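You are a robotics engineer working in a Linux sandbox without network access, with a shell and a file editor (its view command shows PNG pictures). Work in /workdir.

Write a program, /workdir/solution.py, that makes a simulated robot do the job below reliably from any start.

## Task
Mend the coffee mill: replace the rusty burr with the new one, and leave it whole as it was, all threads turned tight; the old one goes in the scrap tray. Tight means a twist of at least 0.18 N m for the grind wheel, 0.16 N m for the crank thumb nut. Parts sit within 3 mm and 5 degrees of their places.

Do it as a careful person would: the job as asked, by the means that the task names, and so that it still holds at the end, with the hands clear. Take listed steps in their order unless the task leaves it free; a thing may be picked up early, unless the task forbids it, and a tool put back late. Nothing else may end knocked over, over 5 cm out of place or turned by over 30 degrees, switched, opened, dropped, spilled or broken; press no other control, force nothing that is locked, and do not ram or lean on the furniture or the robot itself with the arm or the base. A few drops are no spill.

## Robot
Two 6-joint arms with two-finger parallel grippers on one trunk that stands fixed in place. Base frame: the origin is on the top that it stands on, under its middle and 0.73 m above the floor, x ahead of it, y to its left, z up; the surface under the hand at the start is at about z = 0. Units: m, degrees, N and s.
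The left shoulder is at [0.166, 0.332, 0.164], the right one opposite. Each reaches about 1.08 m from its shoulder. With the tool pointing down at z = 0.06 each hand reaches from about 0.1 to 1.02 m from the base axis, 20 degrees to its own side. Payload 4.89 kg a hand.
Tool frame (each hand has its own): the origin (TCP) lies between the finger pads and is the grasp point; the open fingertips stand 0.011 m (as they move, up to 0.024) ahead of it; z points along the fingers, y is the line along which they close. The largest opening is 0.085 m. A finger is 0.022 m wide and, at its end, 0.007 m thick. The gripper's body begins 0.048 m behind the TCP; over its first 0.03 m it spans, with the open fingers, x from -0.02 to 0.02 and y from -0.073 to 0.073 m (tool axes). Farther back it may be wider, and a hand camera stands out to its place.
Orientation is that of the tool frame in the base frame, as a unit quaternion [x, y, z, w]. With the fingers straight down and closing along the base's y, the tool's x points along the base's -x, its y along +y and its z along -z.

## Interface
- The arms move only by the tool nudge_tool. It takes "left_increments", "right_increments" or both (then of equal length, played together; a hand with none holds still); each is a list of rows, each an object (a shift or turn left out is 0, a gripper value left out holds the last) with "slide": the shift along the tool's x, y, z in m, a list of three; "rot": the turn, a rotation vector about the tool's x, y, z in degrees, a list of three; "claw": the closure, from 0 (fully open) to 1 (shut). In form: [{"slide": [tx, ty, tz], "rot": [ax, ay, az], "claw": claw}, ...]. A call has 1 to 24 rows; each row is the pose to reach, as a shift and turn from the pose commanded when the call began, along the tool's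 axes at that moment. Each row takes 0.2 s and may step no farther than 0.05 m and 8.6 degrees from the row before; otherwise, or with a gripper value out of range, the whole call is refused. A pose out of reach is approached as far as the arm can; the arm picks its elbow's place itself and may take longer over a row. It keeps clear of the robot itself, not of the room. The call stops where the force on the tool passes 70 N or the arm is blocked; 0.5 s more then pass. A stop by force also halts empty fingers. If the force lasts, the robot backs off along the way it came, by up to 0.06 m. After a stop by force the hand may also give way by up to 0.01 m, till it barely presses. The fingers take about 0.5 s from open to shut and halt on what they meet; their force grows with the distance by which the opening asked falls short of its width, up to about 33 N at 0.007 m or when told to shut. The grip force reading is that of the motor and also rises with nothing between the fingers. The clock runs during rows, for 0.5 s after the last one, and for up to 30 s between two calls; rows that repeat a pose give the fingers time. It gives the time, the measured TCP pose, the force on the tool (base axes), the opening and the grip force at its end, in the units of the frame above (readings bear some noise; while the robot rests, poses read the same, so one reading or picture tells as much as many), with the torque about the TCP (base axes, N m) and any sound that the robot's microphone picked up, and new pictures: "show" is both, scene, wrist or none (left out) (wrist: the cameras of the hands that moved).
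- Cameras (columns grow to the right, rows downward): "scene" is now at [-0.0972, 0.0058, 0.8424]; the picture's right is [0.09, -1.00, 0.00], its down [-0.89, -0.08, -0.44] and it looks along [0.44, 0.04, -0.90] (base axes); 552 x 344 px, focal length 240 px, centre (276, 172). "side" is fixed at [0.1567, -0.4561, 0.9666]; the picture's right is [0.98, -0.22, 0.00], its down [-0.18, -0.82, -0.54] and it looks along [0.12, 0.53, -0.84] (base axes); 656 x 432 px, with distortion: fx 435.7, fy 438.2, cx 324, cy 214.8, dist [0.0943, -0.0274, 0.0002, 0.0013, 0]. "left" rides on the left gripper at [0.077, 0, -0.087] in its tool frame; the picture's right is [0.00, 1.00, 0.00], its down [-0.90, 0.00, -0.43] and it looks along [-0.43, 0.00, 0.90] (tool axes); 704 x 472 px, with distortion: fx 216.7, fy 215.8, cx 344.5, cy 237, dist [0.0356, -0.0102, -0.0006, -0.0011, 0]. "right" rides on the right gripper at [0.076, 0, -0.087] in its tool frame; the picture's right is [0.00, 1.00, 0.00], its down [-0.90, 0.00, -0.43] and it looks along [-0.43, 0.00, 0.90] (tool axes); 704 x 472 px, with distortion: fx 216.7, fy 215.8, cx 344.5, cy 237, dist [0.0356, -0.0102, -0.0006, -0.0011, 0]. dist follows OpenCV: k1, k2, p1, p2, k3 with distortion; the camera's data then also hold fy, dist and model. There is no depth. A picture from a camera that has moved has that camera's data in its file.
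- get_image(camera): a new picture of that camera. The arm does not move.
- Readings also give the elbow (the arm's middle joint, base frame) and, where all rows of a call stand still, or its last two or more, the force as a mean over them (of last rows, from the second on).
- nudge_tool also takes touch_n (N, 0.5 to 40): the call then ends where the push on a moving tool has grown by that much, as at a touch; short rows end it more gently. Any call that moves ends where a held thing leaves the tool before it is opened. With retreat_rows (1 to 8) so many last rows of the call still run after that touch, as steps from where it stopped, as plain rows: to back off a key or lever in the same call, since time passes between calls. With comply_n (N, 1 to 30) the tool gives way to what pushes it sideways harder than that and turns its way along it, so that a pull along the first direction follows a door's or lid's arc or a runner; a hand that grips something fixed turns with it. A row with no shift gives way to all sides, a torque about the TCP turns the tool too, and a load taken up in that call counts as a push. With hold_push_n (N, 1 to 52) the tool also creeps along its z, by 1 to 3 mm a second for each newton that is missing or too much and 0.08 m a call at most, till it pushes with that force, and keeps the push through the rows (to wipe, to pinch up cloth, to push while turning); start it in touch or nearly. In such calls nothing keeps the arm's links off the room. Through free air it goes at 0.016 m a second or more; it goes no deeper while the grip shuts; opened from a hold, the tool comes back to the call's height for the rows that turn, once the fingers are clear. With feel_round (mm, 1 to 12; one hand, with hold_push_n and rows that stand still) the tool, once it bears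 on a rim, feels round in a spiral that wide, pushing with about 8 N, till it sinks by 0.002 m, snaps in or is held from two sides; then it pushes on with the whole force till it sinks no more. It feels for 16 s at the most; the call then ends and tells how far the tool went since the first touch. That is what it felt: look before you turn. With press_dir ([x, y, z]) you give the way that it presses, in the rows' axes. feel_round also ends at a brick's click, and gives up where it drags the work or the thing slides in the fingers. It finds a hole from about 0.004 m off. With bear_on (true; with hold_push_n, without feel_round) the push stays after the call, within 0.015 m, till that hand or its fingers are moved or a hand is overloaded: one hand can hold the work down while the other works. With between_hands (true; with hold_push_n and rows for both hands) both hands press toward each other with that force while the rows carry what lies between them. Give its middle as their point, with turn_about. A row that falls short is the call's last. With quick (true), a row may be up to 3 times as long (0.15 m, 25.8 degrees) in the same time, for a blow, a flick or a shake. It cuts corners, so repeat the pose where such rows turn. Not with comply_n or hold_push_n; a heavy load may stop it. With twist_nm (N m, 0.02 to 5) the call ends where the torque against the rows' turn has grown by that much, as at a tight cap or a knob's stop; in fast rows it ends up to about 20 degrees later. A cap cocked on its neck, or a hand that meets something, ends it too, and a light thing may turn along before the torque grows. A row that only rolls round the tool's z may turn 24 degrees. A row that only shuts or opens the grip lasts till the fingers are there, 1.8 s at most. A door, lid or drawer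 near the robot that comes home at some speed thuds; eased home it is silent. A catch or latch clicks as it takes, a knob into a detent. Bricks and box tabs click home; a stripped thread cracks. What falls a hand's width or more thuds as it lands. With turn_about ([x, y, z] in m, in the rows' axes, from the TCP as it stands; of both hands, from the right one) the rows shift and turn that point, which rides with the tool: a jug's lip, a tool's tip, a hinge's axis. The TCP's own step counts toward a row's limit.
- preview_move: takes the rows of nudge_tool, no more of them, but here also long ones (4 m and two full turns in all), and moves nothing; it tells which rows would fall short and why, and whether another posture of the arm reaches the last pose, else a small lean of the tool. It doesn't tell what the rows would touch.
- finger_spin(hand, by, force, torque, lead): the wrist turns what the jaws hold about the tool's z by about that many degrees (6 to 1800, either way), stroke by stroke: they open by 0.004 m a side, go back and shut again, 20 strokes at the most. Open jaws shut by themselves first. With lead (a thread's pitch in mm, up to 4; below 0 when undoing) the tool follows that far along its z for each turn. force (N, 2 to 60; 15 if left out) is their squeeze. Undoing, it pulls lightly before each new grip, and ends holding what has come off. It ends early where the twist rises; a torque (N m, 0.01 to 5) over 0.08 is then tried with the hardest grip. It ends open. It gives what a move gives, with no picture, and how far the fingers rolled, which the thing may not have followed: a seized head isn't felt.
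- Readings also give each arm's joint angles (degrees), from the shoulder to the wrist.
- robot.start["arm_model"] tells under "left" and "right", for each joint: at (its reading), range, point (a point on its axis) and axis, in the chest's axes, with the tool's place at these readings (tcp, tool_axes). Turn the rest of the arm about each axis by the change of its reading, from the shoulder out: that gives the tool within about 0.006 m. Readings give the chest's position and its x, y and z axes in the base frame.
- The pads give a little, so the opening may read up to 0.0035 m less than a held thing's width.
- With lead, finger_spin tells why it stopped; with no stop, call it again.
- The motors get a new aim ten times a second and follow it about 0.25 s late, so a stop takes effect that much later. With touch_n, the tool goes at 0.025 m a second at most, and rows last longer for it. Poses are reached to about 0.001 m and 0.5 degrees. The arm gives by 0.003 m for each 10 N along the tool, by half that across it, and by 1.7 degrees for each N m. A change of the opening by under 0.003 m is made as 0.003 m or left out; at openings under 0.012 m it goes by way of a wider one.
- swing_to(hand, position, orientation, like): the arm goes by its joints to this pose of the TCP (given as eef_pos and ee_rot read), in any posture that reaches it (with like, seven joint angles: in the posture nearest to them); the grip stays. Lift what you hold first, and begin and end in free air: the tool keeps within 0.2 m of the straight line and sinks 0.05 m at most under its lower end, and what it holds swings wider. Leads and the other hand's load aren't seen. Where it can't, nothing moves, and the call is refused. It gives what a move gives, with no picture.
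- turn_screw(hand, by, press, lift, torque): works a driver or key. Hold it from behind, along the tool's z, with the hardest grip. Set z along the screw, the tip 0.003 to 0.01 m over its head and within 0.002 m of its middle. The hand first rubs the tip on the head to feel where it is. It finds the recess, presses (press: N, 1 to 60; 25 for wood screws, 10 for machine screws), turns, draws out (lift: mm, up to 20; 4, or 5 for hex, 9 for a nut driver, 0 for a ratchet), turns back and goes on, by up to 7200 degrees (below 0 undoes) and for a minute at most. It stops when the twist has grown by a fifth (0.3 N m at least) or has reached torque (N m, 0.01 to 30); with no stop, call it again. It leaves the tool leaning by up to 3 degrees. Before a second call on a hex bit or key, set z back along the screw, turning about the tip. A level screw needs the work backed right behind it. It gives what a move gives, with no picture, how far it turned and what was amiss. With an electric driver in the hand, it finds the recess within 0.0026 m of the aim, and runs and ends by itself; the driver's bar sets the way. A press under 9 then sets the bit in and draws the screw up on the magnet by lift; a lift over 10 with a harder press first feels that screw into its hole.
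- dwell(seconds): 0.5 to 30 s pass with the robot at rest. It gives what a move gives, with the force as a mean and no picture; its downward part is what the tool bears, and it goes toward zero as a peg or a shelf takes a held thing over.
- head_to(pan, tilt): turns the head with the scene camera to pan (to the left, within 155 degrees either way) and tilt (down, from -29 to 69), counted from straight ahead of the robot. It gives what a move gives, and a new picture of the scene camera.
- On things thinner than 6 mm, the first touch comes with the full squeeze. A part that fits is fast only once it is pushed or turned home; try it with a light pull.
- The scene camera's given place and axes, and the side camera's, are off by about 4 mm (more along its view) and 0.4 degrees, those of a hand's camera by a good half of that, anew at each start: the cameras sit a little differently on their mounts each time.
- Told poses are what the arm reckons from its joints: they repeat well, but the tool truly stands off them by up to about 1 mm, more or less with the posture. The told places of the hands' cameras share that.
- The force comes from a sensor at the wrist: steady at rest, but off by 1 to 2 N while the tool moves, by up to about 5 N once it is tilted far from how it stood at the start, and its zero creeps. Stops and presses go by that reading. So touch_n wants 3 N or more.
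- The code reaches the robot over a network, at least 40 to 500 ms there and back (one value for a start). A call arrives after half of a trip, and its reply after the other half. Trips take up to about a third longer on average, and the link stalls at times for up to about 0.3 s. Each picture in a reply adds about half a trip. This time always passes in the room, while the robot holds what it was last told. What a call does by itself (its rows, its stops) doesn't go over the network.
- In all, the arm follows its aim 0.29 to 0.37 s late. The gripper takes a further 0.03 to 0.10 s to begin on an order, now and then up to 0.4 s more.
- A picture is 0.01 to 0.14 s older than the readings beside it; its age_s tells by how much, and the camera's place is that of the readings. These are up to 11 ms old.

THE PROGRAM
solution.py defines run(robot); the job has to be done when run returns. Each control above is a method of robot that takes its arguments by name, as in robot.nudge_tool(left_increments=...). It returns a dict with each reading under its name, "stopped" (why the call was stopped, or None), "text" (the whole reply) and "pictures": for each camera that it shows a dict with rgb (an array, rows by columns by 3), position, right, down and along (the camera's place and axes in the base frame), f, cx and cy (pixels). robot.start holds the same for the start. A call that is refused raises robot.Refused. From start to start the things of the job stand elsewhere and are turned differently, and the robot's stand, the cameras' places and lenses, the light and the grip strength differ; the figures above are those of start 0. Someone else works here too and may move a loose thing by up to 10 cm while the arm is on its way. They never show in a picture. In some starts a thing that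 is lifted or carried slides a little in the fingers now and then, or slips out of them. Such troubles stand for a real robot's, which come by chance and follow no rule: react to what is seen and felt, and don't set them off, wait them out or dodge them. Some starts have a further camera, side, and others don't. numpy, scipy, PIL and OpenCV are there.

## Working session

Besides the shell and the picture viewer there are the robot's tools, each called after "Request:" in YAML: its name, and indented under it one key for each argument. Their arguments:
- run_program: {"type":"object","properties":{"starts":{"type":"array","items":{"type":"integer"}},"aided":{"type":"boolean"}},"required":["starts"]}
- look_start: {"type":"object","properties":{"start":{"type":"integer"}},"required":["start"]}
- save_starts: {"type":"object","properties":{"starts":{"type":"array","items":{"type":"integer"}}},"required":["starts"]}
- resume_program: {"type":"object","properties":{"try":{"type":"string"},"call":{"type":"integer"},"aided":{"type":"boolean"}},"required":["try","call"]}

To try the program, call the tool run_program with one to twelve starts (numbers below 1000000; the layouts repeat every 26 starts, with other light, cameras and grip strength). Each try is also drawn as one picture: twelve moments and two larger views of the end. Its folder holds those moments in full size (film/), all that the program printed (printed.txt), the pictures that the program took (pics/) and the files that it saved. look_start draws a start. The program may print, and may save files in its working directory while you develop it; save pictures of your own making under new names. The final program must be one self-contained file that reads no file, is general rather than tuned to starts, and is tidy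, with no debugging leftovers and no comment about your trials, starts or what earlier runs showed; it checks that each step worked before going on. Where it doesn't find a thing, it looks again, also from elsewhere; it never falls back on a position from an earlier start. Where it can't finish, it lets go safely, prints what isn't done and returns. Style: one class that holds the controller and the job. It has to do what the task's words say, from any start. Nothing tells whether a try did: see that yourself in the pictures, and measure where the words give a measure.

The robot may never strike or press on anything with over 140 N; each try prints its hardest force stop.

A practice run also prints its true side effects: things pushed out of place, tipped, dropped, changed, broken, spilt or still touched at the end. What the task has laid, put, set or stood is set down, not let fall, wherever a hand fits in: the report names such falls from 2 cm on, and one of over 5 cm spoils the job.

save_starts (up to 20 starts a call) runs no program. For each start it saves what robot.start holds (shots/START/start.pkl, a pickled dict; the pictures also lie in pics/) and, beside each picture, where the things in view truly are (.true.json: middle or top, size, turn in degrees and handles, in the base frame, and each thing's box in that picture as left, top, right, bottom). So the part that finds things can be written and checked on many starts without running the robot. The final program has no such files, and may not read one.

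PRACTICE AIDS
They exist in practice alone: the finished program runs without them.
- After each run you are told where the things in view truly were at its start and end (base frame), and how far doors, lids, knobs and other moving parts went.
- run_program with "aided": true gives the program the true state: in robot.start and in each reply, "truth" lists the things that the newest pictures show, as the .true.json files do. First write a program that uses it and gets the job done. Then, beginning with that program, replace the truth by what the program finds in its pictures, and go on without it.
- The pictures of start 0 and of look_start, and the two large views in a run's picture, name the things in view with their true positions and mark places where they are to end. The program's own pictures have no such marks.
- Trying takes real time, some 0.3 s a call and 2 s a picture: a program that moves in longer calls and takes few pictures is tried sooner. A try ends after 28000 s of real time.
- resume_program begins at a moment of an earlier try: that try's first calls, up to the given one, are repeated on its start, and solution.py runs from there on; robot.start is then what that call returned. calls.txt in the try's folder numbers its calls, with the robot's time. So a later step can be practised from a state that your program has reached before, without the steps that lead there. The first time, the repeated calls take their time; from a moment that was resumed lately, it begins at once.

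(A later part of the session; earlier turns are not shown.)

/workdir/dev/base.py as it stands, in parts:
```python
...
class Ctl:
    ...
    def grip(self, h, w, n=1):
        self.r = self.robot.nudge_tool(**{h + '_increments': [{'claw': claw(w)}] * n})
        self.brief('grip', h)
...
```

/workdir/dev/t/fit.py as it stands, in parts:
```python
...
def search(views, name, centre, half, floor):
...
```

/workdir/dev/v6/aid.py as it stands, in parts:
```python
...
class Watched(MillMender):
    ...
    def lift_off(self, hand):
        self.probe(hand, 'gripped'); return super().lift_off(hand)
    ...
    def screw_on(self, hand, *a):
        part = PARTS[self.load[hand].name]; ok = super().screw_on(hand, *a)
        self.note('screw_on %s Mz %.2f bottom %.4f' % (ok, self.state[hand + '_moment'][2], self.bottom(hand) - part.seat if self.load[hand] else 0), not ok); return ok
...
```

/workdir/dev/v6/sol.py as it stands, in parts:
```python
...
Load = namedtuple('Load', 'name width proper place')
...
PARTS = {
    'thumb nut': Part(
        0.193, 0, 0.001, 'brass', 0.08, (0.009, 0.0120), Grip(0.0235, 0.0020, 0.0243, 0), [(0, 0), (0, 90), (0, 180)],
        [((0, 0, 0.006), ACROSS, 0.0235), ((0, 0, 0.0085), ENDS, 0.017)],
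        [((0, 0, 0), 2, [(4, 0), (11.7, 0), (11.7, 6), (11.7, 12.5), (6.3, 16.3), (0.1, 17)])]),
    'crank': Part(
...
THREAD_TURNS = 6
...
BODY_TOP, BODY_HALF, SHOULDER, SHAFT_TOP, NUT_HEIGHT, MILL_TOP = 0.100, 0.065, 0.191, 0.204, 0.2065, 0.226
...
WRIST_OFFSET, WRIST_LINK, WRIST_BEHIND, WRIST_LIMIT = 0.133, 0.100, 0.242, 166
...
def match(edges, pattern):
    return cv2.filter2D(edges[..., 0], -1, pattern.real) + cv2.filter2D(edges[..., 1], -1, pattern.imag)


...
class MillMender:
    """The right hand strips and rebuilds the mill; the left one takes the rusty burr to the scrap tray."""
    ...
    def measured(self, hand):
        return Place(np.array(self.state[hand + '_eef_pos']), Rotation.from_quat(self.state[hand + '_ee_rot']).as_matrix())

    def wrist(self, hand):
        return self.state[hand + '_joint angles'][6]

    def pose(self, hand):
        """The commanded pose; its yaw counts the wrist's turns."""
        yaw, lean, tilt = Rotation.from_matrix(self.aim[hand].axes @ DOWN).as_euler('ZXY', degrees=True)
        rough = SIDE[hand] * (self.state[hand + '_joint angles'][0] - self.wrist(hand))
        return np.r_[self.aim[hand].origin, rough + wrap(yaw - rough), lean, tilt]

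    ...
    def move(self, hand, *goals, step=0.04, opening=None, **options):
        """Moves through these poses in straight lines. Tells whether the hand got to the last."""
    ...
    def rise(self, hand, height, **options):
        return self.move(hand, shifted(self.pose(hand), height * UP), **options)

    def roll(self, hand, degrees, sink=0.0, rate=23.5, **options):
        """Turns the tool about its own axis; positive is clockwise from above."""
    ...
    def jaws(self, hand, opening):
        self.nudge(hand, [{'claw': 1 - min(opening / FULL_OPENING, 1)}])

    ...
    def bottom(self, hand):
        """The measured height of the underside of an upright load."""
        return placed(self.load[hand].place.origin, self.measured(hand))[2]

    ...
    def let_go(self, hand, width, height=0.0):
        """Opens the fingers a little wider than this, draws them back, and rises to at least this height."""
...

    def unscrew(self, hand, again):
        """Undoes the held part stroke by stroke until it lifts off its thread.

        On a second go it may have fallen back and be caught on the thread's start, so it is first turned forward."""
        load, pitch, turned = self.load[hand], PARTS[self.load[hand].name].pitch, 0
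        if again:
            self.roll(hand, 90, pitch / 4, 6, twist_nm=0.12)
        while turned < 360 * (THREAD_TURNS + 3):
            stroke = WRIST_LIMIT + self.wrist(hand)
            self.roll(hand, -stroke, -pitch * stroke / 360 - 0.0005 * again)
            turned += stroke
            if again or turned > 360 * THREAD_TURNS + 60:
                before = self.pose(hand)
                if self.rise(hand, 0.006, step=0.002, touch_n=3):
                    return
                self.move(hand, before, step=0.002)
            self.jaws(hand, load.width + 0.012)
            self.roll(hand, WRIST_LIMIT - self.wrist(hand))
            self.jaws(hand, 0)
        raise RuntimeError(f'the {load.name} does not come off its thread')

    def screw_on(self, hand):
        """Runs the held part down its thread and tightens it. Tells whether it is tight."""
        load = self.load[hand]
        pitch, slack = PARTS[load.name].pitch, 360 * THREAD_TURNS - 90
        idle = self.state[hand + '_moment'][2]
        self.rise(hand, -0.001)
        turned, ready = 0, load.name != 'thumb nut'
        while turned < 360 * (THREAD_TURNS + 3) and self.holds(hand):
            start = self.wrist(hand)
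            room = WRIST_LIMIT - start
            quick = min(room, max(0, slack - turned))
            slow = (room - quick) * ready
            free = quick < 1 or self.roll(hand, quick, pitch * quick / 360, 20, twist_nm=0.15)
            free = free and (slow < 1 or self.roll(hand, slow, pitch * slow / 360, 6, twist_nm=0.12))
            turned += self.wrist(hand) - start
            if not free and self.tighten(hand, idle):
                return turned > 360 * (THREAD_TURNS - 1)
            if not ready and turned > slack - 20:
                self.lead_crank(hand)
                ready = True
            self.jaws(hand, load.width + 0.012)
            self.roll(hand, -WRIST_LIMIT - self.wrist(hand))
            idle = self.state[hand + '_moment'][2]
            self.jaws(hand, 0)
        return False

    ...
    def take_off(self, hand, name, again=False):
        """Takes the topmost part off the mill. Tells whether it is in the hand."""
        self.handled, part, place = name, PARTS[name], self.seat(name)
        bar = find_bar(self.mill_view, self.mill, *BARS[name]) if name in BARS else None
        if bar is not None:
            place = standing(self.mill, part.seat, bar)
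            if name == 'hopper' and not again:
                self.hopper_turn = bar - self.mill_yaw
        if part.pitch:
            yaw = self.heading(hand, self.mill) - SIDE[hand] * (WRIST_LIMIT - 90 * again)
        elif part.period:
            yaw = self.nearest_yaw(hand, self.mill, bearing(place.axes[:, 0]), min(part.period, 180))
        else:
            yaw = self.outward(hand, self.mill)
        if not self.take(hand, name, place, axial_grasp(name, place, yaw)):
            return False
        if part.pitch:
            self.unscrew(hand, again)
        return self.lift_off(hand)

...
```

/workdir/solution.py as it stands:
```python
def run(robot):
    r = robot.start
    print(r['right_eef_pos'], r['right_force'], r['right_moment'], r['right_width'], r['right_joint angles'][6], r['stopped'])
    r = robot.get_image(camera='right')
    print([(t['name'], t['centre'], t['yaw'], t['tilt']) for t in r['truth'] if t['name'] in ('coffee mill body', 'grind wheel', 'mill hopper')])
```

Request:
resume_program:
  try: "048_start216"
  call: 168
  aided: true

```text
start 216: the program ran to its end; ended at 341 s after 1 calls; force stops 0; side effects: cmill wheel is still touched; picture: runs/053_start216/film.png
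truly, at the start (base frame, m): coffee mill body middle [0.317, 0.046, 0.062], turned -136.0 degrees; new burr middle [0.26, -0.367, 0.02], turned -64.0 degrees; mill hopper middle [0.337, 0.024, 0.054], turned -136.0 degrees; lock collar middle [0.367, -0.006, 0.043], turned -137.0 degrees; mill crank middle [0.35, -0.059, 0.036], turned -136.0 degrees; grind wheel middle [0.361, 0.001, 0.045], turned -137.0 degrees; crank thumb nut middle [0.384, -0.023, 0.036], turned -138.0 degrees; cmill scrap top [0.218, 0.324, 0.004], turned -110.0 degrees; coffee mill leaflet middle [0.625, -0.093, 0.133], turned -92.0 degrees; coffee mill drawer middle [0.27, 0.093, 0.101], slid to -0.0 (shut 0.0, open 0.06)
truly, at the end (base frame, m): coffee mill body middle [0.34, 0.016, 0.102], turned -134.0 degrees; new burr middle [0.26, -0.367, 0.02], turned -64.0 degrees; mill hopper middle [0.34, 0.015, 0.133], turned -134.0 degrees; lock collar middle [0.21, 0.139, 0.005], turned -118.0 degrees; mill crank middle [0.441, -0.451, 0.023], turned 155.0 degrees; grind wheel middle [0.341, 0.016, 0.177], turned 29.0 degrees; crank thumb nut middle [0.359, -0.19, 0.009], turned -154.0 degrees; rusty burr middle [0.341, 0.016, 0.119], turned -155.0 degrees; cmill scrap top [0.218, 0.324, 0.004], turned -110.0 degrees; coffee mill drawer middle [0.325, 0.03, 0.028], slid to 0.0001 (shut 0.0, open 0.06); coffee mill leaflet middle [0.625, -0.093, 0.133], turned -92.0 degrees; scrap tray middle [0.218, 0.324, 0.015], turned -110.0 degrees; blue parts tray middle [0.26, -0.367, 0.006], turned -64.0 degrees
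truly, parts that move: coffee mill drawer slides from 0 (shut) to 60 (open) mm: -0 at the start, -0 to 0.1 on the way, 0.1 at the end
[0.3401, 0.0167, 0.1982] [-0.8, -0.5, -0.6] [0.04, -0.03, -0.01] 0.0324 -166.2 None
[('coffee mill body', [0.34, 0.016, 0.102], -134.0, 0), ('mill hopper', [0.34, 0.015, 0.133], -134.0, 0), ('grind wheel', [0.341, 0.016, 0.177], 29.0, 0)]
```

Request:
resume_program:
  try: "048_start216"
  call: 175
  aided: true

```text
start 216: the program ran to its end; ended at 354 s after 1 calls; force stops 0; side effects: cmill wheel is still touched; picture: runs/054_start216/film.png
truly, at the start (base frame, m): coffee mill body middle [0.317, 0.046, 0.062], turned -136.0 degrees; new burr middle [0.26, -0.367, 0.02], turned -64.0 degrees; mill hopper middle [0.337, 0.024, 0.054], turned -136.0 degrees; lock collar middle [0.367, -0.006, 0.043], turned -137.0 degrees; mill crank middle [0.35, -0.059, 0.036], turned -136.0 degrees; grind wheel middle [0.361, 0.001, 0.045], turned -137.0 degrees; crank thumb nut middle [0.384, -0.023, 0.036], turned -138.0 degrees; cmill scrap top [0.218, 0.324, 0.004], turned -110.0 degrees; coffee mill leaflet middle [0.625, -0.093, 0.133], turned -92.0 degrees; coffee mill drawer middle [0.27, 0.093, 0.101], slid to -0.0 (shut 0.0, open 0.06)
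truly, at the end (base frame, m): coffee mill body middle [0.34, 0.016, 0.102], turned -134.0 degrees; new burr middle [0.26, -0.367, 0.02], turned -64.0 degrees; mill hopper middle [0.341, 0.016, 0.133], turned -134.0 degrees; lock collar middle [0.21, 0.139, 0.005], turned -118.0 degrees; mill crank middle [0.441, -0.451, 0.023], turned 155.0 degrees; grind wheel middle [0.341, 0.016, 0.184], turned 0.0 degrees; crank thumb nut middle [0.359, -0.19, 0.009], turned -154.0 degrees; rusty burr middle [0.341, 0.016, 0.119], turned -155.0 degrees; cmill scrap top [0.218, 0.324, 0.004], turned -110.0 degrees; coffee mill drawer middle [0.326, 0.031, 0.028], slid to 0.0001 (shut 0.0, open 0.06); coffee mill leaflet middle [0.625, -0.093, 0.133], turned -92.0 degrees; scrap tray middle [0.218, 0.324, 0.015], turned -110.0 degrees; blue parts tray middle [0.26, -0.367, 0.006], turned -64.0 degrees
truly, parts that move: coffee mill drawer slides from 0 (shut) to 60 (open) mm: -0 at the start, -0 to 0.1 on the way, 0.1 at the end
[0.3404, 0.0169, 0.2056] [-0.1, 0.5, -1.1] [-0.07, -0.02, -0.02] 0.0336 -165.7 None
[('coffee mill body', [0.34, 0.016, 0.102], -134.0, 0), ('mill hopper', [0.341, 0.016, 0.133], -134.0, 0), ('grind wheel', [0.341, 0.016, 0.184], 0.0, 0)]
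```

```bash
cd /workdir && sed -n 174,215p runs/048_start216/calls.txt | tr '\n' ';'; ls runs/048_start216/pics | grep png | sed -n 25,45p | tr '\n' ' '
```

```text
174 352.1 s nudge_tool;175 353.6 s nudge_tool;176 355.1 s nudge_tool;177 356.7 s nudge_tool;178 360.4 s nudge_tool;179 362.0 s nudge_tool;180 365.7 s nudge_tool;181 367.2 s nudge_tool;182 369.5 s nudge_tool;183 370.2 s preview_move;184 371.4 s nudge_tool;185 375.3 s nudge_tool;186 376.2 s nudge_tool;187 381.1 s nudge_tool;188 381.3 s get_image;189 381.6 s preview_move;190 385.8 s nudge_tool;191 385.9 s get_image;192 386.2 s preview_move;193 387.9 s nudge_tool;194 389.0 s nudge_tool;195 389.1 s get_image;196 389.3 s preview_move;197 390.6 s nudge_tool;198 390.7 s get_image;199 391.0 s preview_move;200 392.0 s nudge_tool;201 393.9 s nudge_tool;202 393.9 s get_image;203 395.9 s nudge_tool;204 400.8 s nudge_tool;205 400.9 s get_image;206 403.3 s nudge_tool;207 404.2 s nudge_tool;208 408.3 s nudge_tool;209 409.4 s nudge_tool;210 414.3 s nudge_tool;211 416.4 s nudge_tool;212 416.9 s preview_move;213 417.9 s nudge_tool;214 421.4 s nudge_tool;215 422.4 s nudge_tool;225_right.png 228_right.png 232_right.png 235_right.png 239_right.png 243_right.png 260_right.png 268_left.png 270_left.png 273_left.png 276_left.png 279_left.png 281_left.png 285_left.png 287_left.png 298_left.png 307_left.png 310_left.png 313_left.png 320_right.png 324_right.png 
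```

Request:
resume_program:
  try: "048_start216"
  call: 177
  aided: true

```text
start 216: the program ran to its end; ended at 356 s after 1 calls; force stops 0; side effects: none; picture: runs/055_start216/film.png
truly, at the start (base frame, m): coffee mill body middle [0.317, 0.046, 0.062], turned -136.0 degrees; new burr middle [0.26, -0.367, 0.02], turned -64.0 degrees; mill hopper middle [0.337, 0.024, 0.054], turned -136.0 degrees; lock collar middle [0.367, -0.006, 0.043], turned -137.0 degrees; mill crank middle [0.35, -0.059, 0.036], turned -136.0 degrees; grind wheel middle [0.361, 0.001, 0.045], turned -137.0 degrees; crank thumb nut middle [0.384, -0.023, 0.036], turned -138.0 degrees; cmill scrap top [0.218, 0.324, 0.004], turned -110.0 degrees; coffee mill leaflet middle [0.625, -0.093, 0.133], turned -92.0 degrees; coffee mill drawer middle [0.27, 0.093, 0.101], slid to -0.0 (shut 0.0, open 0.06)
truly, at the end (base frame, m): coffee mill body middle [0.34, 0.016, 0.102], turned -134.0 degrees; new burr middle [0.26, -0.367, 0.02], turned -64.0 degrees; mill hopper middle [0.341, 0.016, 0.133], turned -134.0 degrees; lock collar middle [0.21, 0.139, 0.005], turned -118.0 degrees; mill crank middle [0.441, -0.451, 0.023], turned 155.0 degrees; grind wheel middle [0.34, 0.016, 0.177], turned -1.0 degrees; crank thumb nut middle [0.359, -0.19, 0.009], turned -154.0 degrees; rusty burr middle [0.341, 0.016, 0.119], turned -155.0 degrees; cmill scrap top [0.218, 0.324, 0.004], turned -110.0 degrees; coffee mill drawer middle [0.326, 0.031, 0.028], slid to 0.0001 (shut 0.0, open 0.06); coffee mill leaflet middle [0.625, -0.093, 0.133], turned -92.0 degrees; scrap tray middle [0.218, 0.324, 0.015], turned -110.0 degrees; blue parts tray middle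 [0.26, -0.367, 0.006], turned -64.0 degrees
truly, parts that move: coffee mill drawer slides from 0 (shut) to 60 (open) mm: -0 at the start, -0 to 0.1 on the way, 0.1 at the end
[0.3408, 0.0169, 0.1994] [-0.2, 0.1, 0.2] [-0.01, -0.03, 0.0] 0.0452 -165.6 None
[('coffee mill body', [0.34, 0.016, 0.102], -134.0, 0), ('mill hopper', [0.341, 0.016, 0.133], -134.0, 0), ('grind wheel', [0.34, 0.016, 0.177], -1.0, 0)]
```

Request:
resume_program:
  try: "048_start216"
  call: 180
  aided: true

```text
start 216: the program ran to its end; ended at 366 s after 1 calls; force stops 0; side effects: cmill wheel is still touched; picture: runs/056_start216/film.png
truly, at the start (base frame, m): coffee mill body middle [0.317, 0.046, 0.062], turned -136.0 degrees; new burr middle [0.26, -0.367, 0.02], turned -64.0 degrees; mill hopper middle [0.337, 0.024, 0.054], turned -136.0 degrees; lock collar middle [0.367, -0.006, 0.043], turned -137.0 degrees; mill crank middle [0.35, -0.059, 0.036], turned -136.0 degrees; grind wheel middle [0.361, 0.001, 0.045], turned -137.0 degrees; crank thumb nut middle [0.384, -0.023, 0.036], turned -138.0 degrees; cmill scrap top [0.218, 0.324, 0.004], turned -110.0 degrees; coffee mill leaflet middle [0.625, -0.093, 0.133], turned -92.0 degrees; coffee mill drawer middle [0.27, 0.093, 0.101], slid to -0.0 (shut 0.0, open 0.06)
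truly, at the end (base frame, m): coffee mill body middle [0.341, 0.017, 0.102], turned 145.0 degrees; new burr middle [0.26, -0.367, 0.02], turned -64.0 degrees; mill hopper middle [0.341, 0.017, 0.133], turned 144.0 degrees; lock collar middle [0.21, 0.139, 0.005], turned -118.0 degrees; mill crank middle [0.441, -0.451, 0.023], turned 155.0 degrees; grind wheel middle [0.341, 0.017, 0.178], turned -45.0 degrees; crank thumb nut middle [0.359, -0.19, 0.009], turned -154.0 degrees; rusty burr middle [0.341, 0.016, 0.119], turned 125.0 degrees; cmill scrap top [0.218, 0.324, 0.004], turned -110.0 degrees; coffee mill drawer middle [0.353, 0.034, 0.028], slid to 0.0001 (shut 0.0, open 0.06); coffee mill leaflet middle [0.625, -0.093, 0.133], turned -92.0 degrees; scrap tray middle [0.218, 0.324, 0.015], turned -110.0 degrees; blue parts tray middle [0.26, -0.367, 0.006], turned -64.0 degrees
truly, parts that move: coffee mill drawer slides from 0 (shut) to 60 (open) mm: -0 at the start, -0 to 0.1 on the way, 0.1 at the end
[0.3407, 0.0175, 0.2008] [1.4, 0.5, 0.1] [-0.03, -0.07, -0.01] 0.0324 -166.3 None
[('coffee mill body', [0.341, 0.017, 0.102], 145.0, 0), ('mill hopper', [0.341, 0.017, 0.133], 144.0, 0), ('grind wheel', [0.341, 0.017, 0.178], -45.0, 0)]
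```

```bash
cd /workdir && cat > dev/t/replay.py <<'EOF'

def rig(robot, name, width):
    class R:
        Refused = robot.Refused
        def nudge_tool(s, **kw):
            r = robot.nudge_tool(show='wrist', **kw)
            b=[t for t in r.get('truth',[]) if t['name'] in('coffee mill body','grind wheel')]
            row = kw['right_increments'][-1]
            print({k: np.round(v, 4).tolist()[2] if k != 'claw' else round(v, 2) for k, v in row.items()}, '->', r['right_eef_pos'][2], r['right_force'], r['right_moment'][2], r['right_joint angles'][6], [(t['centre'][2],t['yaw'],t['tilt']) for t in b], r['stopped'])
            return r
    m = MillMender.__new__(MillMender)
    m.robot = R(); m.state = robot.start
    m.aim = {'right': m.measured('right')}
    m.load = {'right': Load(name, width, True, None)}
    return m
EOF
cat dev/v6/sol.py dev/t/replay.py > solution.py; cat >> solution.py <<'EOF'

def run(robot):
    m = rig(robot, 'wheel', 0.0332); h = 'right'
    m.roll(h, -300, -0.00125, twist_nm=0.08)
    for i in range(4): m.roll(h, -3)
    m.roll(h, 60, 0.00025, 6, twist_nm=0.12)
    m.roll(h, -200, -0.0013, twist_nm=0.08)
    m.rise(h, 0.006, step=0.002, touch_n=3)
EOF
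```

```text
(no output)
```

Request:
resume_program:
  try: "048_start216"
  call: 179
  aided: true

```text
start 216: the program ran to its end; ended at 373 s after 8 calls; force stops 0; side effects: cmill wheel is still touched; picture: runs/057_start216/film.png
truly, at the start (base frame, m): coffee mill body middle [0.317, 0.046, 0.062], turned -136.0 degrees; new burr middle [0.26, -0.367, 0.02], turned -64.0 degrees; mill hopper middle [0.337, 0.024, 0.054], turned -136.0 degrees; lock collar middle [0.367, -0.006, 0.043], turned -137.0 degrees; mill crank middle [0.35, -0.059, 0.036], turned -136.0 degrees; grind wheel middle [0.361, 0.001, 0.045], turned -137.0 degrees; crank thumb nut middle [0.384, -0.023, 0.036], turned -138.0 degrees; cmill scrap top [0.218, 0.324, 0.004], turned -110.0 degrees; coffee mill leaflet middle [0.625, -0.093, 0.133], turned -92.0 degrees; coffee mill drawer middle [0.27, 0.093, 0.101], slid to -0.0 (shut 0.0, open 0.06)
truly, at the end (base frame, m): coffee mill body middle [0.341, 0.016, 0.102], turned -130.0 degrees; new burr middle [0.26, -0.367, 0.02], turned -64.0 degrees; mill hopper middle [0.341, 0.015, 0.133], turned -131.0 degrees; lock collar middle [0.21, 0.139, 0.005], turned -118.0 degrees; mill crank middle [0.441, -0.451, 0.023], turned 155.0 degrees; grind wheel middle [0.341, 0.016, 0.184], turned 174.0 degrees; crank thumb nut middle [0.359, -0.19, 0.009], turned -154.0 degrees; rusty burr middle [0.341, 0.015, 0.119], turned -151.0 degrees; cmill scrap top [0.218, 0.324, 0.004], turned -110.0 degrees; coffee mill drawer middle [0.325, 0.029, 0.028], slid to 0.0001 (shut 0.0, open 0.06); coffee mill leaflet middle [0.625, -0.093, 0.133], turned -92.0 degrees; scrap tray middle [0.218, 0.324,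 0.015], turned -110.0 degrees; blue parts tray middle [0.26, -0.367, 0.006], turned -64.0 degrees
truly, parts that move: coffee mill drawer slides from 0 (shut) to 60 (open) mm: -0 at the start, -0 to 0.1 on the way, 0.1 at the end
{'slide': -0.0012, 'rot': -300.0} -> 0.1995 [0.0, 0.5, 0.0] 0.02 161.9 [(0.102, -130.0, 0), (0.176, -12.0, 0)] stopped in row 2 (right hand): the torque grew by the amount asked; the commanded pose is now the measured one
{'slide': 0.0, 'rot': -3.0} -> 0.1995 [-0.2, 0.3, 0.0] -0.04 159.2 [(0.102, -130.0, 0), (0.176, -10.0, 0)] None
{'slide': 0.0, 'rot': -3.0} -> 0.1995 [-0.6, 0.1, -0.3] -0.03 156.3 [(0.102, -130.0, 0), (0.176, -7.0, 0)] None
{'slide': 0.0, 'rot': -3.0} -> 0.1995 [-0.5, 0.4, 0.3] -0.03 153.0 [(0.102, -130.0, 0), (0.176, -4.0, 0)] None
{'slide': 0.0, 'rot': -3.0} -> 0.1995 [-0.6, 0.3, 0.6] -0.04 150.4 [(0.102, -130.0, 0), (0.176, -1.0, 0)] None
{'slide': 0.0002, 'rot': 60.0} -> 0.1994 [-0.5, 3.6, 0.2] 0.03 175.5 [(0.102, -130.0, 0), (0.176, -26.0, 0)] None
{'slide': -0.0013, 'rot': -200.0} -> 0.2008 [-0.3, 0.3, -0.1] -0.01 -24.6 [(0.102, -130.0, 0), (0.178, 174.0, 1)] None
{'slide': -0.006, 'rot': -0.0} -> 0.2065 [-0.3, 0.8, -0.8] -0.02 -24.5 [(0.102, -130.0, 0), (0.184, 174.0, 1)] None
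```

```bash
cd /workdir && python - <<'EOF'
import glob,re
rows=[]
for f in sorted(glob.glob('runs/0[34]*/calls.log')):
    L=[l for l in open(f) if not l.startswith('#') and 'preview' not in l]
    for a,b in zip(L,L[1:]):
        if ' unscrew<' in b and 'push' in b.split('j ')[-1] or (' unscrew<' in b and 'by as much' in b):
            za=float(re.search(r'\[([^\]]*)\]',a).group(1).split()[2]); zb=float(re.search(r'\[([^\]]*)\]',b).group(1).split()[2])
            Fa=re.search(r'F\[([^\]]*)\]',a).group(1).split()[2]; Fb=re.search(r'F\[([^\]]*)\]',b).group(1).split()[2]
            rows.append((f.split('/')[1],b.split()[0],b.split()[2],round((zb-za)*1000,1),Fa,Fb))
print(len(rows))
for r in rows: print(*r,end=' | ')
EOF
echo; grep -h "roll<unscrew" runs/04*/calls.log | grep -v " j [-0-9]* [-0-9]* 16" | sed 's/.*M\[\([^]]*\)\].*/\1/' | awk '{print $3}' | sort -n | uniq -c
```

```text
3
036_start142 76 thumb 3.0 -0.6 -1.1 | 036_start143 148 wheel 3.1 1 0.7 | 037_start142 76 thumb 2.8 -1.1 -0.5 | 
      1 -0.07
      6 -0.06
     33 -0.05
     72 -0.04
    114 -0.03
    106 -0.02
     54 -0.01
     40 0
     16 0.01
      2 0.02
      4 0.03
```

```bash
cd /workdir && cat dev/v6/sol.py dev/t/replay.py > solution.py; cat >> solution.py <<'EOF'

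def run(robot):
    m = rig(robot, 'wheel', 0.0332); h = 'right'
    m.roll(h, -200, -0.0008, twist_nm=0.1)
    p = m.pose(h)
    m.rise(h, 0.006, step=0.002, touch_n=3); m.move(h, p, step=0.002)
    m.rise(h, 0.006, step=0.002, touch_n=5); m.move(h, p, step=0.002)
    m.rise(h, 0.006, step=0.002, touch_n=8); m.move(h, p, step=0.002)
    m.rise(h, 0.006, step=0.002); m.move(h, p, step=0.002)
EOF
```

```text
(no output)
```

Request:
resume_program:
  try: "048_start216"
  call: 143
  aided: true

```text
start 216: the program ran to its end; ended at 290 s after 9 calls; force stops 0; side effects: cmill wheel is still touched; picture: runs/058_start216/film.png
truly, at the start (base frame, m): coffee mill body middle [0.317, 0.046, 0.062], turned -136.0 degrees; new burr middle [0.26, -0.367, 0.02], turned -64.0 degrees; mill hopper middle [0.337, 0.024, 0.054], turned -136.0 degrees; lock collar middle [0.367, -0.006, 0.043], turned -137.0 degrees; mill crank middle [0.35, -0.059, 0.036], turned -136.0 degrees; grind wheel middle [0.361, 0.001, 0.045], turned -137.0 degrees; crank thumb nut middle [0.384, -0.023, 0.036], turned -138.0 degrees; cmill scrap top [0.218, 0.324, 0.004], turned -110.0 degrees; coffee mill leaflet middle [0.625, -0.093, 0.133], turned -92.0 degrees; coffee mill drawer middle [0.27, 0.093, 0.101], slid to -0.0 (shut 0.0, open 0.06)
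truly, at the end (base frame, m): coffee mill body middle [0.341, 0.016, 0.102], turned -133.0 degrees; new burr middle [0.26, -0.367, 0.02], turned -64.0 degrees; mill hopper middle [0.341, 0.015, 0.133], turned -134.0 degrees; lock collar middle [0.21, 0.139, 0.005], turned -118.0 degrees; mill crank middle [0.441, -0.451, 0.023], turned 155.0 degrees; grind wheel middle [0.341, 0.016, 0.168], turned 75.0 degrees; crank thumb nut middle [0.359, -0.19, 0.009], turned -154.0 degrees; rusty burr middle [0.342, 0.015, 0.119], turned -154.0 degrees; cmill scrap top [0.218, 0.324, 0.004], turned -110.0 degrees; coffee mill drawer middle [0.326, 0.03, 0.028], slid to 0.0001 (shut 0.0, open 0.06); coffee mill leaflet middle [0.625, -0.093, 0.133], turned -92.0 degrees; scrap tray middle [0.218, 0.324, 0.015], turned -110.0 degrees; blue parts tray middle [0.26, -0.367, 0.006], turned -64.0 degrees
truly, parts that move: coffee mill drawer slides from 0 (shut) to 60 (open) mm: -0 at the start, -0 to 0.1 on the way, 0.1 at the end
{'slide': -0.0008, 'rot': -200.0} -> 0.1897 [-1.0, 3.7, -0.2] -0.02 -34.1 [(0.102, -135.0, 0), (0.168, 70.0, 0)] None
{'slide': -0.006, 'rot': -0.0} -> 0.1899 [-0.7, -0.5, -0.3] 0.01 -34.2 [(0.102, -135.0, 0), (0.168, 70.0, 0)] stopped in row 3 (right hand): the force on the tool changed by as much as was asked; the commanded pose now lies on the row's line, as far along as the tool got
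{'slide': 0.0002, 'rot': 0.3979} -> 0.1898 [-3.9, 0.0, 0.1] 0.03 -33.4 [(0.102, -135.0, 0), (0.168, 69.0, 0)] None
{'slide': -0.006, 'rot': 0.0} -> 0.1898 [-0.4, 0.3, -0.9] 0.0 -33.3 [(0.102, -135.0, 0), (0.168, 69.0, 0)] stopped in row 3 (right hand): the force on the tool changed by as much as was asked; the commanded pose now lies on the row's line, as far along as the tool got
{'slide': 0.0001, 'rot': -0.3348} -> 0.1899 [0.0, 0.2, 0.0] -0.03 -33.9 [(0.102, -135.0, 0), (0.168, 70.0, 0)] None
{'slide': -0.006, 'rot': -0.0} -> 0.1898 [-1.0, 0.7, -1.4] 0.0 -34.0 [(0.102, -135.0, 0), (0.168, 71.0, 0)] stopped in row 4 (right hand): the force on the tool changed by as much as was asked; the commanded pose now lies on the row's line, as far along as the tool got
{'slide': 0.0001, 'rot': 0.1472} -> 0.1898 [-4.4, 0.0, -0.1] -0.03 -33.8 [(0.102, -135.0, 0), (0.168, 71.0, 0)] None
{'slide': -0.006, 'rot': -0.0} -> 0.1921 [-0.2, -0.1, -10.9] -0.02 -33.6 [(0.104, -133.0, 0), (0.17, 75.0, 0)] None
{'slide': 0.006, 'rot': 0.0} -> 0.1905 [2.2, -0.9, 0.3] 0.0 -33.5 [(0.102, -133.0, 0), (0.168, 75.0, 0)] None
```

```bash
cd /workdir && python - <<'EOF'
import glob,re,collections
sd=collections.defaultdict(list); tk=collections.Counter()
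for f in sorted(glob.glob('runs/0[34]*/calls.log')):
    L=[l for l in open(f) if not l.startswith('#') and 'preview' not in l]
    for a,b in zip(L,L[1:]):
        z=lambda l: float(re.search(r'\[([^\]]*)\]',l).group(1).split()[2])
        m=re.match(r'\d+ t\d+ (.*?) (\S+) [rl] \[',b)
        if not m: continue
        if m.group(2).startswith('set_down') :
            sd[m.group(1)].append((round((z(a)-z(b))*1000),'by as much' in b,f.split('/')[1],b.split()[0]))
        if 'by as much' in b: tk[m.group(2).split('<')[0]+'<'+m.group(2).split('<')[1]]+=1
for k,v in sd.items():
    print(k,sorted(collections.Counter((x[0],x[1]) for x in v).items()))
    print('   ',[x for x in v if x[0]<14][:12])
print(tk)
EOF
```

```text
Traceback (most recent call last):
  File "<stdin>", line 11, in <module>
IndexError: list index out of range
```

```bash
cd /workdir && python - <<'EOF'
import glob,re,collections
sd=collections.defaultdict(list); tk=collections.Counter()
for f in sorted(glob.glob('runs/0[34]*/calls.log')):
    L=[l for l in open(f) if not l.startswith('#') and 'preview' not in l]
    for a,b in zip(L,L[1:]):
        z=lambda l: float(re.search(r'\[([^\]]*)\]',l).group(1).split()[2])
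        m=re.match(r'\d+ t\d+ (.*?) (\S+) [rl] \[',b)
        if not m: continue
        if m.group(2).startswith('set_down') :
            sd[m.group(1)].append((round((z(a)-z(b))*1000),'by as much' in b,f.split('/')[1],b.split()[0]))
        if 'by as much' in b: tk['<'.join(m.group(2).split('<')[:2])]+=1
for k,v in sd.items():
    print(k,sorted(collections.Counter((x[0],x[1]) for x in v).items()))
    print('   ',[x for x in v if x[0]<14][:12])
print(tk)
EOF
```

```text
thumb nut [((18, True), 2), ((19, True), 9), ((20, True), 40), ((21, True), 2), ((23, True), 2)]
    []
crank [((16, True), 1), ((17, True), 1), ((18, True), 1), ((19, True), 3), ((20, True), 24), ((21, True), 27), ((22, True), 3)]
    []
collar [((16, True), 1), ((17, True), 1), ((19, True), 12), ((20, True), 35), ((21, True), 1)]
    []
wheel [((19, True), 10), ((20, True), 52), ((21, True), 2), ((22, True), 2), ((23, True), 1)]
    []
hopper [((1, False), 1), ((6, True), 1), ((16, True), 1), ((17, True), 2), ((18, True), 4), ((19, True), 19), ((20, True), 40), ((21, True), 13), ((22, True), 1)]
    [(6, True, '031_start137', '329'), (1, False, '037_start146', '156')]
rusty burr [((15, True), 2), ((17, True), 1), ((18, True), 4), ((19, True), 17), ((20, True), 22), ((21, True), 1)]
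    []
new burr [((13, True), 2), ((18, True), 1), ((20, True), 1)]
    [(13, True, '041_start161', '270'), (13, True, '041_start161', '329')]
Counter({'lower<slide_on': 512, 'set_down<lay_aside': 317, 'set_down<scrap_rusty_burr': 47, 'free<trial': 6, 'lower<lift_off': 6, 'take<take_off': 5, 'take<pick_up': 5, 'stand_mill_up<prepare': 4, 'unscrew<take_off': 3, 'square_crank': 2, 'withdraw': 1})
```

```bash
cd /workdir && cat dev/ed.py && mkdir -p dev/v7 && cp dev/v6/*.py dev/v7/ && python - <<'EOF'
p='dev/v7/sol.py'
s=open(p).read()
a=s.index("    def unscrew(self, hand, again):"); b=s.index("    def screw_on(self, hand):")
s=s[:a]+'''    def unscrew(self, hand, again):
        """Undoes the held part stroke by stroke. Tells whether it lifts off its thread.

        On a second go it may have fallen back and be caught on the thread's start, so it is first turned forward.
        To keep the mill from turning along, the hand bears down to break the part loose, and gives up if it binds."""
        load, pitch, turned = self.load[hand], PARTS[self.load[hand].name].pitch, 20
        if again:
            self.roll(hand, 90, pitch / 4, 6, twist_nm=0.12)
        self.rise(hand, -0.002)
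        self.roll(hand, -turned, rate=5)
        self.rise(hand, 0.002)
        while turned < 360 * (THREAD_TURNS + 3):
            stroke = WRIST_LIMIT + self.wrist(hand)
            if not self.roll(hand, -stroke, -pitch * stroke / 360 - 0.0005 * again, twist_nm=0.15):
                break
            turned += stroke
            if again or turned > 360 * THREAD_TURNS + 60:
                before, height = self.pose(hand), self.bottom(hand)
                self.rise(hand, 0.006, step=0.002, touch_n=5)
                if self.bottom(hand) > height + 0.0018:
                    return True
                self.move(hand, before, step=0.002)
            self.jaws(hand, load.width + 0.012)
            self.roll(hand, WRIST_LIMIT - self.wrist(hand))
            self.jaws(hand, 0)
        return False

'''+s[b:]
old='''        if part.pitch:
            self.unscrew(hand, again)
        return self.lift_off(hand)
'''
new='''        if part.pitch and not self.unscrew(hand, again):
            self.let_go(hand, part.grip.width, MILL_TOP + 0.034)
            return False
        return self.lift_off(hand)
'''
assert old in s
s=s.replace(old,new)
open(p,'w').write(s)
EOF
cat dev/v7/sol.py dev/v7/aid.py > solution.py && python -c "import solution"
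```

```text
class Ed:
    def __init__(self,p): self.p=p; self.s=open(p).read()
    def rep(self,a,b,n=1):
        assert self.s.count(a)>=1,a
        if n: assert self.s.count(a)==n,(self.s.count(a),a)
        self.s=self.s.replace(a,b)
    def between(self,a,b,new):
        assert self.s.count(a)==1,(self.s.count(a),a)
        i=self.s.index(a); j=self.s.index(b,i); self.s=self.s[:i]+new+self.s[j:]
    def save(self): open(self.p,'w').write(self.s)
```

Request:
run_program:
  starts: [216,213,214,215]
  aided: true

```text
start 216: the program ran to its end; ended at 992 s after 551 calls; force stops 0; side effects: none; picture: runs/059_start216/film.png
truly, at the start (base frame, m): coffee mill body middle [0.317, 0.046, 0.062], turned -136.0 degrees; new burr middle [0.26, -0.367, 0.02], turned -64.0 degrees; mill hopper middle [0.337, 0.024, 0.054], turned -136.0 degrees; lock collar middle [0.367, -0.006, 0.043], turned -137.0 degrees; mill crank middle [0.35, -0.059, 0.036], turned -136.0 degrees; grind wheel middle [0.361, 0.001, 0.045], turned -137.0 degrees; crank thumb nut middle [0.384, -0.023, 0.036], turned -138.0 degrees; cmill scrap top [0.218, 0.324, 0.004], turned -110.0 degrees; coffee mill leaflet middle [0.625, -0.093, 0.133], turned -92.0 degrees; coffee mill drawer middle [0.27, 0.093, 0.101], slid to -0.0 (shut 0.0, open 0.06)
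truly, at the end (base frame, m): coffee mill body middle [0.342, 0.013, 0.102], turned -137.0 degrees; new burr middle [0.342, 0.013, 0.119], turned -131.0 degrees; mill hopper middle [0.342, 0.013, 0.133], turned -137.0 degrees; lock collar middle [0.342, 0.013, 0.176], turned -139.0 degrees; mill crank middle [0.307, -0.021, 0.203], turned -136.0 degrees; grind wheel middle [0.342, 0.013, 0.167], turned -7.0 degrees; crank thumb nut middle [0.342, 0.013, 0.201], turned -8.0 degrees; rusty burr middle [0.226, 0.319, 0.02], turned -130.0 degrees; cmill scrap top [0.218, 0.324, 0.004], turned -110.0 degrees; coffee mill drawer middle [0.328, 0.028, 0.028], slid to 0.0001 (shut 0.0, open 0.06); coffee mill leaflet middle [0.625, -0.093, 0.133], turned -92.0 degrees
truly, parts that move: coffee mill drawer slides from 0 (shut) to 60 (open) mm: -0 at the start, -0 to 0.1 on the way, 0.1 at the end
13 survey False [0.334 0.01 ]
31 pinch mill [388 -29  49 134   0 -22] w24 -> True
31 mill [ 0.38  -0.022  0.036] 105 ['0.67/105']; true {'name': 'crank thumb nut', 'centre': [0.384, -0.023, 0.036], 'size': [0.024, 0.023, 0.017], 'yaw': -138.0, 'tilt': 105, 'foot_top_z': [0.021, 0.051]}
292 SLID new burr hover inhand [-6.4 -0.2 28.6] (was [-4.7  0.2 28.1]) tilt 1 dyaw 4
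353 SLID wheel hover inhand [ 0.   0.5 21.1] (was [ 1.  -0.2 21. ]) tilt 0 dyaw -5
The mill is mended and the rusty burr is in the scrap tray.
wheel/crank 130/99 130/99 130/0 131/-1 131/4 130/1

start 213: the program ran to its end; ended at 1004 s after 539 calls; force stops 0; side effects: none; picture: runs/059_start213/film.png
truly, at the start (base frame, m): coffee mill body middle [0.277, -0.079, 0.102], turned -72.0 degrees; new burr middle [0.243, -0.288, 0.02], turned -68.0 degrees; mill hopper middle [0.277, -0.079, 0.133], turned -72.0 degrees; lock collar middle [0.277, -0.08, 0.176], turned -72.0 degrees; mill crank middle [0.293, -0.126, 0.203], turned -72.0 degrees; grind wheel middle [0.277, -0.079, 0.168], turned -72.0 degrees; crank thumb nut middle [0.277, -0.079, 0.201], turned -72.0 degrees; rusty burr middle [0.277, -0.079, 0.119], turned -72.0 degrees; cmill scrap top [0.24, 0.424, 0.004], turned -103.0 degrees; coffee mill leaflet middle [0.618, 0.053, 0.133], turned -87.0 degrees
truly, at the end (base frame, m): coffee mill body middle [0.288, -0.081, 0.102], turned -73.0 degrees; new burr middle [0.287, -0.081, 0.119], turned -53.0 degrees; mill hopper middle [0.288, -0.081, 0.133], turned -74.0 degrees; lock collar middle [0.288, -0.081, 0.176], turned 103.0 degrees; mill crank middle [0.3, -0.129, 0.203], turned -76.0 degrees; grind wheel middle [0.288, -0.081, 0.167], turned -132.0 degrees; crank thumb nut middle [0.288, -0.081, 0.201], turned -176.0 degrees; rusty burr middle [0.248, 0.422, 0.02], turned -127.0 degrees; cmill scrap top [0.24, 0.424, 0.004], turned -103.0 degrees; coffee mill drawer middle [0.268, -0.087, 0.028], slid to 0.0 (shut 0.0, open 0.06); coffee mill leaflet middle [0.618, 0.053, 0.133], turned -87.0 degrees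; blue parts tray middle [0.243, -0.289, 0.006], turned -68.0 degrees
truly, parts that move: coffee mill drawer slides from 0 (shut) to 60 (open) mm: 0 at the start, 0 to 0 on the way, 0 at the end
The mill is mended and the rusty burr is in the scrap tray.
wheel/crank -56/99 -57/99 -57/0 -57/-1 -57/2 -59/-3

start 214: the program ran to its end; ended at 916 s after 516 calls; force stops 0; side effects: none; picture: runs/059_start214/film.png
truly, at the start (base frame, m): coffee mill body middle [0.329, -0.139, 0.102], turned -67.0 degrees; new burr middle [0.257, -0.342, 0.02], turned -74.0 degrees; mill hopper middle [0.329, -0.139, 0.133], turned -67.0 degrees; lock collar middle [0.329, -0.139, 0.176], turned -67.0 degrees; mill crank middle [0.349, -0.185, 0.203], turned -67.0 degrees; grind wheel middle [0.329, -0.139, 0.168], turned -67.0 degrees; crank thumb nut middle [0.329, -0.139, 0.201], turned -67.0 degrees; rusty burr middle [0.329, -0.139, 0.119], turned -67.0 degrees; cmill scrap top [0.224, 0.386, 0.004], turned -114.0 degrees; coffee mill leaflet middle [0.626, 0.046, 0.133], turned -93.0 degrees
truly, at the end (base frame, m): coffee mill body middle [0.331, -0.138, 0.102], turned -67.0 degrees; new burr middle [0.33, -0.138, 0.119], turned -51.0 degrees; mill hopper middle [0.331, -0.138, 0.133], turned -67.0 degrees; lock collar middle [0.331, -0.138, 0.176], turned 20.0 degrees; mill crank middle [0.349, -0.184, 0.203], turned -68.0 degrees; grind wheel middle [0.331, -0.138, 0.167], turned -159.0 degrees; crank thumb nut middle [0.331, -0.138, 0.201], turned -167.0 degrees; rusty burr middle [0.232, 0.387, 0.02], turned -122.0 degrees; cmill scrap top [0.224, 0.386, 0.004], turned -114.0 degrees; coffee mill drawer middle [0.312,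 -0.146, 0.028], slid to 0.0 (shut 0.0, open 0.06); coffee mill leaflet middle [0.626, 0.046, 0.133], turned -93.0 degrees; blue parts tray middle [0.257, -0.342, 0.006], turned -74.0 degrees
truly, parts that move: coffee mill drawer slides from 0 (shut) to 60 (open) mm: 0 at the start, 0 to 0 on the way, 0 at the end
The mill is mended and the rusty burr is in the scrap tray.
wheel/crank -90/99 -90/99 -90/0 -90/-1 -90/2 -92/-1

start 215: the program ran to its end; ended at 946 s after 531 calls; force stops 0; side effects: none; picture: runs/059_start215/film.png
truly, at the start (base frame, m): coffee mill body middle [0.23, -0.083, 0.102], turned -144.0 degrees; new burr middle [0.239, -0.302, 0.02], turned -114.0 degrees; mill hopper middle [0.23, -0.083, 0.133], turned -144.0 degrees; lock collar middle [0.23, -0.084, 0.176], turned -144.0 degrees; mill crank middle [0.19, -0.112, 0.203], turned -144.0 degrees; grind wheel middle [0.23, -0.083, 0.168], turned -144.0 degrees; crank thumb nut middle [0.23, -0.083, 0.201], turned -144.0 degrees; rusty burr middle [0.23, -0.083, 0.119], turned -144.0 degrees; cmill scrap top [0.283, 0.352, 0.004], turned -89.0 degrees; coffee mill leaflet middle [0.648, 0.066, 0.133], turned -88.0 degrees
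truly, at the end (base frame, m): coffee mill body middle [0.234, -0.076, 0.102], turned -143.0 degrees; new burr middle [0.234, -0.076, 0.119], turned -85.0 degrees; mill hopper middle [0.235, -0.076, 0.133], turned -143.0 degrees; lock collar middle [0.234, -0.076, 0.176], turned -59.0 degrees; mill crank middle [0.195, -0.106, 0.203], turned -143.0 degrees; grind wheel middle [0.234, -0.076, 0.167], turned 126.0 degrees; crank thumb nut middle [0.234, -0.076, 0.201], turned 79.0 degrees; rusty burr middle [0.293, 0.345, 0.02], turned 139.0 degrees; cmill scrap top [0.283, 0.352, 0.004], turned -89.0 degrees; coffee mill drawer middle [0.222, -0.06, 0.028], slid to 0.0 (shut 0.0, open 0.06); blue parts tray middle [0.239, -0.302, 0.006], turned -114.0 degrees; coffee mill leaflet middle [0.648, 0.066, 0.133], turned -88.0 degrees
truly, parts that move: coffee mill drawer slides from 0 (shut) to 60 (open) mm: 0 at the start, 0 to 0 on the way, 0 at the end
392 SLID collar hover inhand [-0.3 -0.2 23.3] (was [-0.4 -0.2 21. ]) tilt 0 dyaw -3
The mill is mended and the rusty burr is in the scrap tray.
wheel/crank -89/99 -89/99 -89/0 -89/-1 -89/3 -91/0
```

```bash
cd /workdir && grep -h "unscrew" runs/059_start216/calls.log | cut -c1-150 | grep -v "jaws<" | head -50; grep -c "unscrew.*torque grew" runs/059_*/calls.log; grep -h "screw_on " runs/059_*/calls.log | grep '^#'
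```

```text
72 t134 thumb nut unscrew<take_off<remove r [0.3365 0.0241 0.2195] F[-1.4 -0.4 4.7] M[-0.01 0.07 0.01] w23.2 j 43 5 166 
73 t135 thumb nut roll<unscrew<take_off r [0.3367 0.0242 0.2195] F[-1.8 0.3 5] M[-0.11 0 -0.03] w22.8 j 43 5 146 
74 t136 thumb nut unscrew<take_off<remove r [0.3367 0.0242 0.2195] F[-0.8 0.8 0.3] M[-0.06 -0.07 -0.01] w22.8 j 43 5 146 
75 t140 thumb nut roll<unscrew<take_off r [0.3364 0.0242 0.2203] F[0.3 4.2 0.4] M[-0.12 0 -0.04] w22.8 j 43 5 -166 
77 t144 thumb nut roll<unscrew<take_off r [0.3365 0.0239 0.2201] F[0 0.2 0] M[-0.02 0.01 -0.01] w34.8 j 43 4 166 
79 t149 thumb nut roll<unscrew<take_off r [0.3372 0.0246 0.2215] F[0.8 4.4 -0.1] M[0.05 -0.06 -0.03] w22.8 j 43 5 -166 
81 t154 thumb nut roll<unscrew<take_off r [0.3363 0.0241 0.2209] F[-0.4 0.5 -0.1] M[-0.08 -0.04 -0.01] w35.2 j 43 5 167 
83 t159 thumb nut roll<unscrew<take_off r [0.3362 0.0242 0.2221] F[0.1 0.9 0.2] M[-0.05 -0.08 -0.02] w23.6 j 43 4 -166 
85 t164 thumb nut roll<unscrew<take_off r [0.3369 0.0242 0.2216] F[-0.5 0.6 0.1] M[-0.09 -0.06 -0.01] w35.6 j 43 5 166 
87 t169 thumb nut roll<unscrew<take_off r [0.3365 0.0243 0.2227] F[0 0.3 0] M[-0.01 -0.01 -0.03] w24.0 j 43 4 -166 
89 t174 thumb nut roll<unscrew<take_off r [0.3366 0.0239 0.2223] F[-0.3 0.5 0.3] M[-0.08 -0.04 -0.01] w34.8 j 43 4 166 
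91 t179 thumb nut roll<unscrew<take_off r [0.3363 0.0242 0.2243] F[0.1 0.1 0.4] M[-0.01 -0.03 -0.04] w23.6 j 43 4 -166 
93 t184 thumb nut roll<unscrew<take_off r [0.3366 0.0241 0.2238] F[0.2 -0.1 -0.1] M[0.02 0.02 -0.01] w35.6 j 43 4 166 
95 t188 thumb nut roll<unscrew<take_off r [0.3365 0.0242 0.2248] F[0.1 0 0.1] M[-0.01 -0.01 -0.03] w22.8 j 43 4 -166 
97 t193 thumb nut roll<unscrew<take_off r [0.3365 0.0242 0.2245] F[-0.5 -0.1 0.2] M[0.01 -0.07 0] w34.8 j 43 4 166 
99 t198 thumb nut roll<unscrew<take_off r [0.3367 0.0245 0.2253] F[-0.2 0.1 -0.1] M[-0.01 -0.03 0] w23.2 j 43 4 -166 
100 t199 thumb nut unscrew<take_off<remove r [0.3369 0.0243 0.2312] F[-0.3 0.1 -0.8] M[-0.01 -0.05 -0.01] w23.2 j 43 4 -166 
154 t290 wheel unscrew<take_off<remove r [0.3378 0.0221 0.1884] F[-1.4 -0.6 5.2] M[-0.07 -0.09 0.04] w33.2 j 43 6 166 
155 t291 wheel roll<unscrew<take_off r [0.3379 0.022 0.1885] F[-0.5 -0.4 4.8] M[-0.05 0.06 -0.03] w33.2 j 43 6 146 
156 t292 wheel unscrew<take_off<remove r [0.3379 0.022 0.1885] F[0 0.6 0.5] M[-0.05 -0.04 -0.01] w33.2 j 43 6 146 
157 t296 wheel roll<unscrew<take_off r [0.3368 0.0225 0.1898] F[-2.7 -0.8 0.8] M[-0.04 0.1 -0.03] w33.2 j 43 6 -166 
159 t300 wheel roll<unscrew<take_off r [0.3378 0.0225 0.1894] F[-0.6 0.7 0] M[-0.09 -0.08 -0.01] w45.2 j 43 6 166 
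161 t306 wheel roll<unscrew<take_off r [0.3377 0.0226 0.1908] F[-0.5 0.3 -0.1] M[-0.03 -0.1 -0.04] w32.4 j 43 6 -166 
163 t311 wheel roll<unscrew<take_off r [0.3378 0.0225 0.1904] F[-0.5 0.4 0.1] M[-0.05 -0.07 -0.01] w45.6 j 43 6 166 
165 t316 wheel roll<unscrew<take_off r [0.3375 0.0226 0.1921] F[-0.3 0.1 -0.5] M[0 -0.01 -0.04] w33.6 j 43 6 -166 
167 t321 wheel roll<unscrew<take_off r [0.3378 0.0227 0.1923] F[-0.4 0.4 0.2] M[-0.06 -0.06 -0.01] w45.6 j 43 6 166 
169 t326 wheel roll<unscrew<take_off r [0.3375 0.0225 0.1937] F[-0.5 0.6 -0.1] M[-0.05 -0.07 -0.04] w34.0 j 43 6 -166 
171 t331 wheel roll<unscrew<take_off r [0.3377 0.0226 0.1935] F[-0.4 0.1 0.1] M[-0.02 -0.07 -0.01] w44.8 j 43 6 166 
173 t336 wheel roll<unscrew<take_off r [0.3378 0.0226 0.1949] F[-0.5 0.6 0.4] M[-0.03 -0.03 -0.03] w33.6 j 43 6 -166 
175 t341 wheel roll<unscrew<take_off r [0.338 0.0227 0.1946] F[-0.3 0.5 -0.2] M[-0.06 -0.05 -0.01] w45.6 j 43 6 166 
177 t346 wheel roll<unscrew<take_off r [0.3379 0.0222 0.1962] F[-0.5 0.6 0.4] M[-0.01 -0.05 -0.03] w32.4 j 43 6 -166 
179 t350 wheel roll<unscrew<take_off r [0.338 0.0221 0.1961] F[-0.3 0.3 0.2] M[-0.03 -0.04 -0.01] w45.6 j 43 6 166 
181 t356 wheel roll<unscrew<take_off r [0.3377 0.0222 0.1977] F[-0.6 0.1 -0.8] M[-0.01 -0.09 0] w32.4 j 43 6 -166 
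182 t357 wheel unscrew<take_off<remove r [0.3374 0.0222 0.2037] F[-0.5 0.3 -0.4] M[-0.03 -0.07 -0.02] w32.4 j 43 5 -166 
runs/059_start213/calls.log:0
runs/059_start214/calls.log:0
runs/059_start215/calls.log:0
runs/059_start216/calls.log:0
# screw_on True Mz 0.32 bottom -0.0008
# screw_on True Mz 0.31 bottom -0.0004
# screw_on True Mz 0.32 bottom -0.0009
# screw_on True Mz 0.33 bottom -0.0003
# screw_on True Mz 0.32 bottom -0.0008
# screw_on True Mz 0.31 bottom -0.0011
# screw_on True Mz 0.39 bottom -0.0005
# screw_on True Mz 0.35 bottom -0.0002
```

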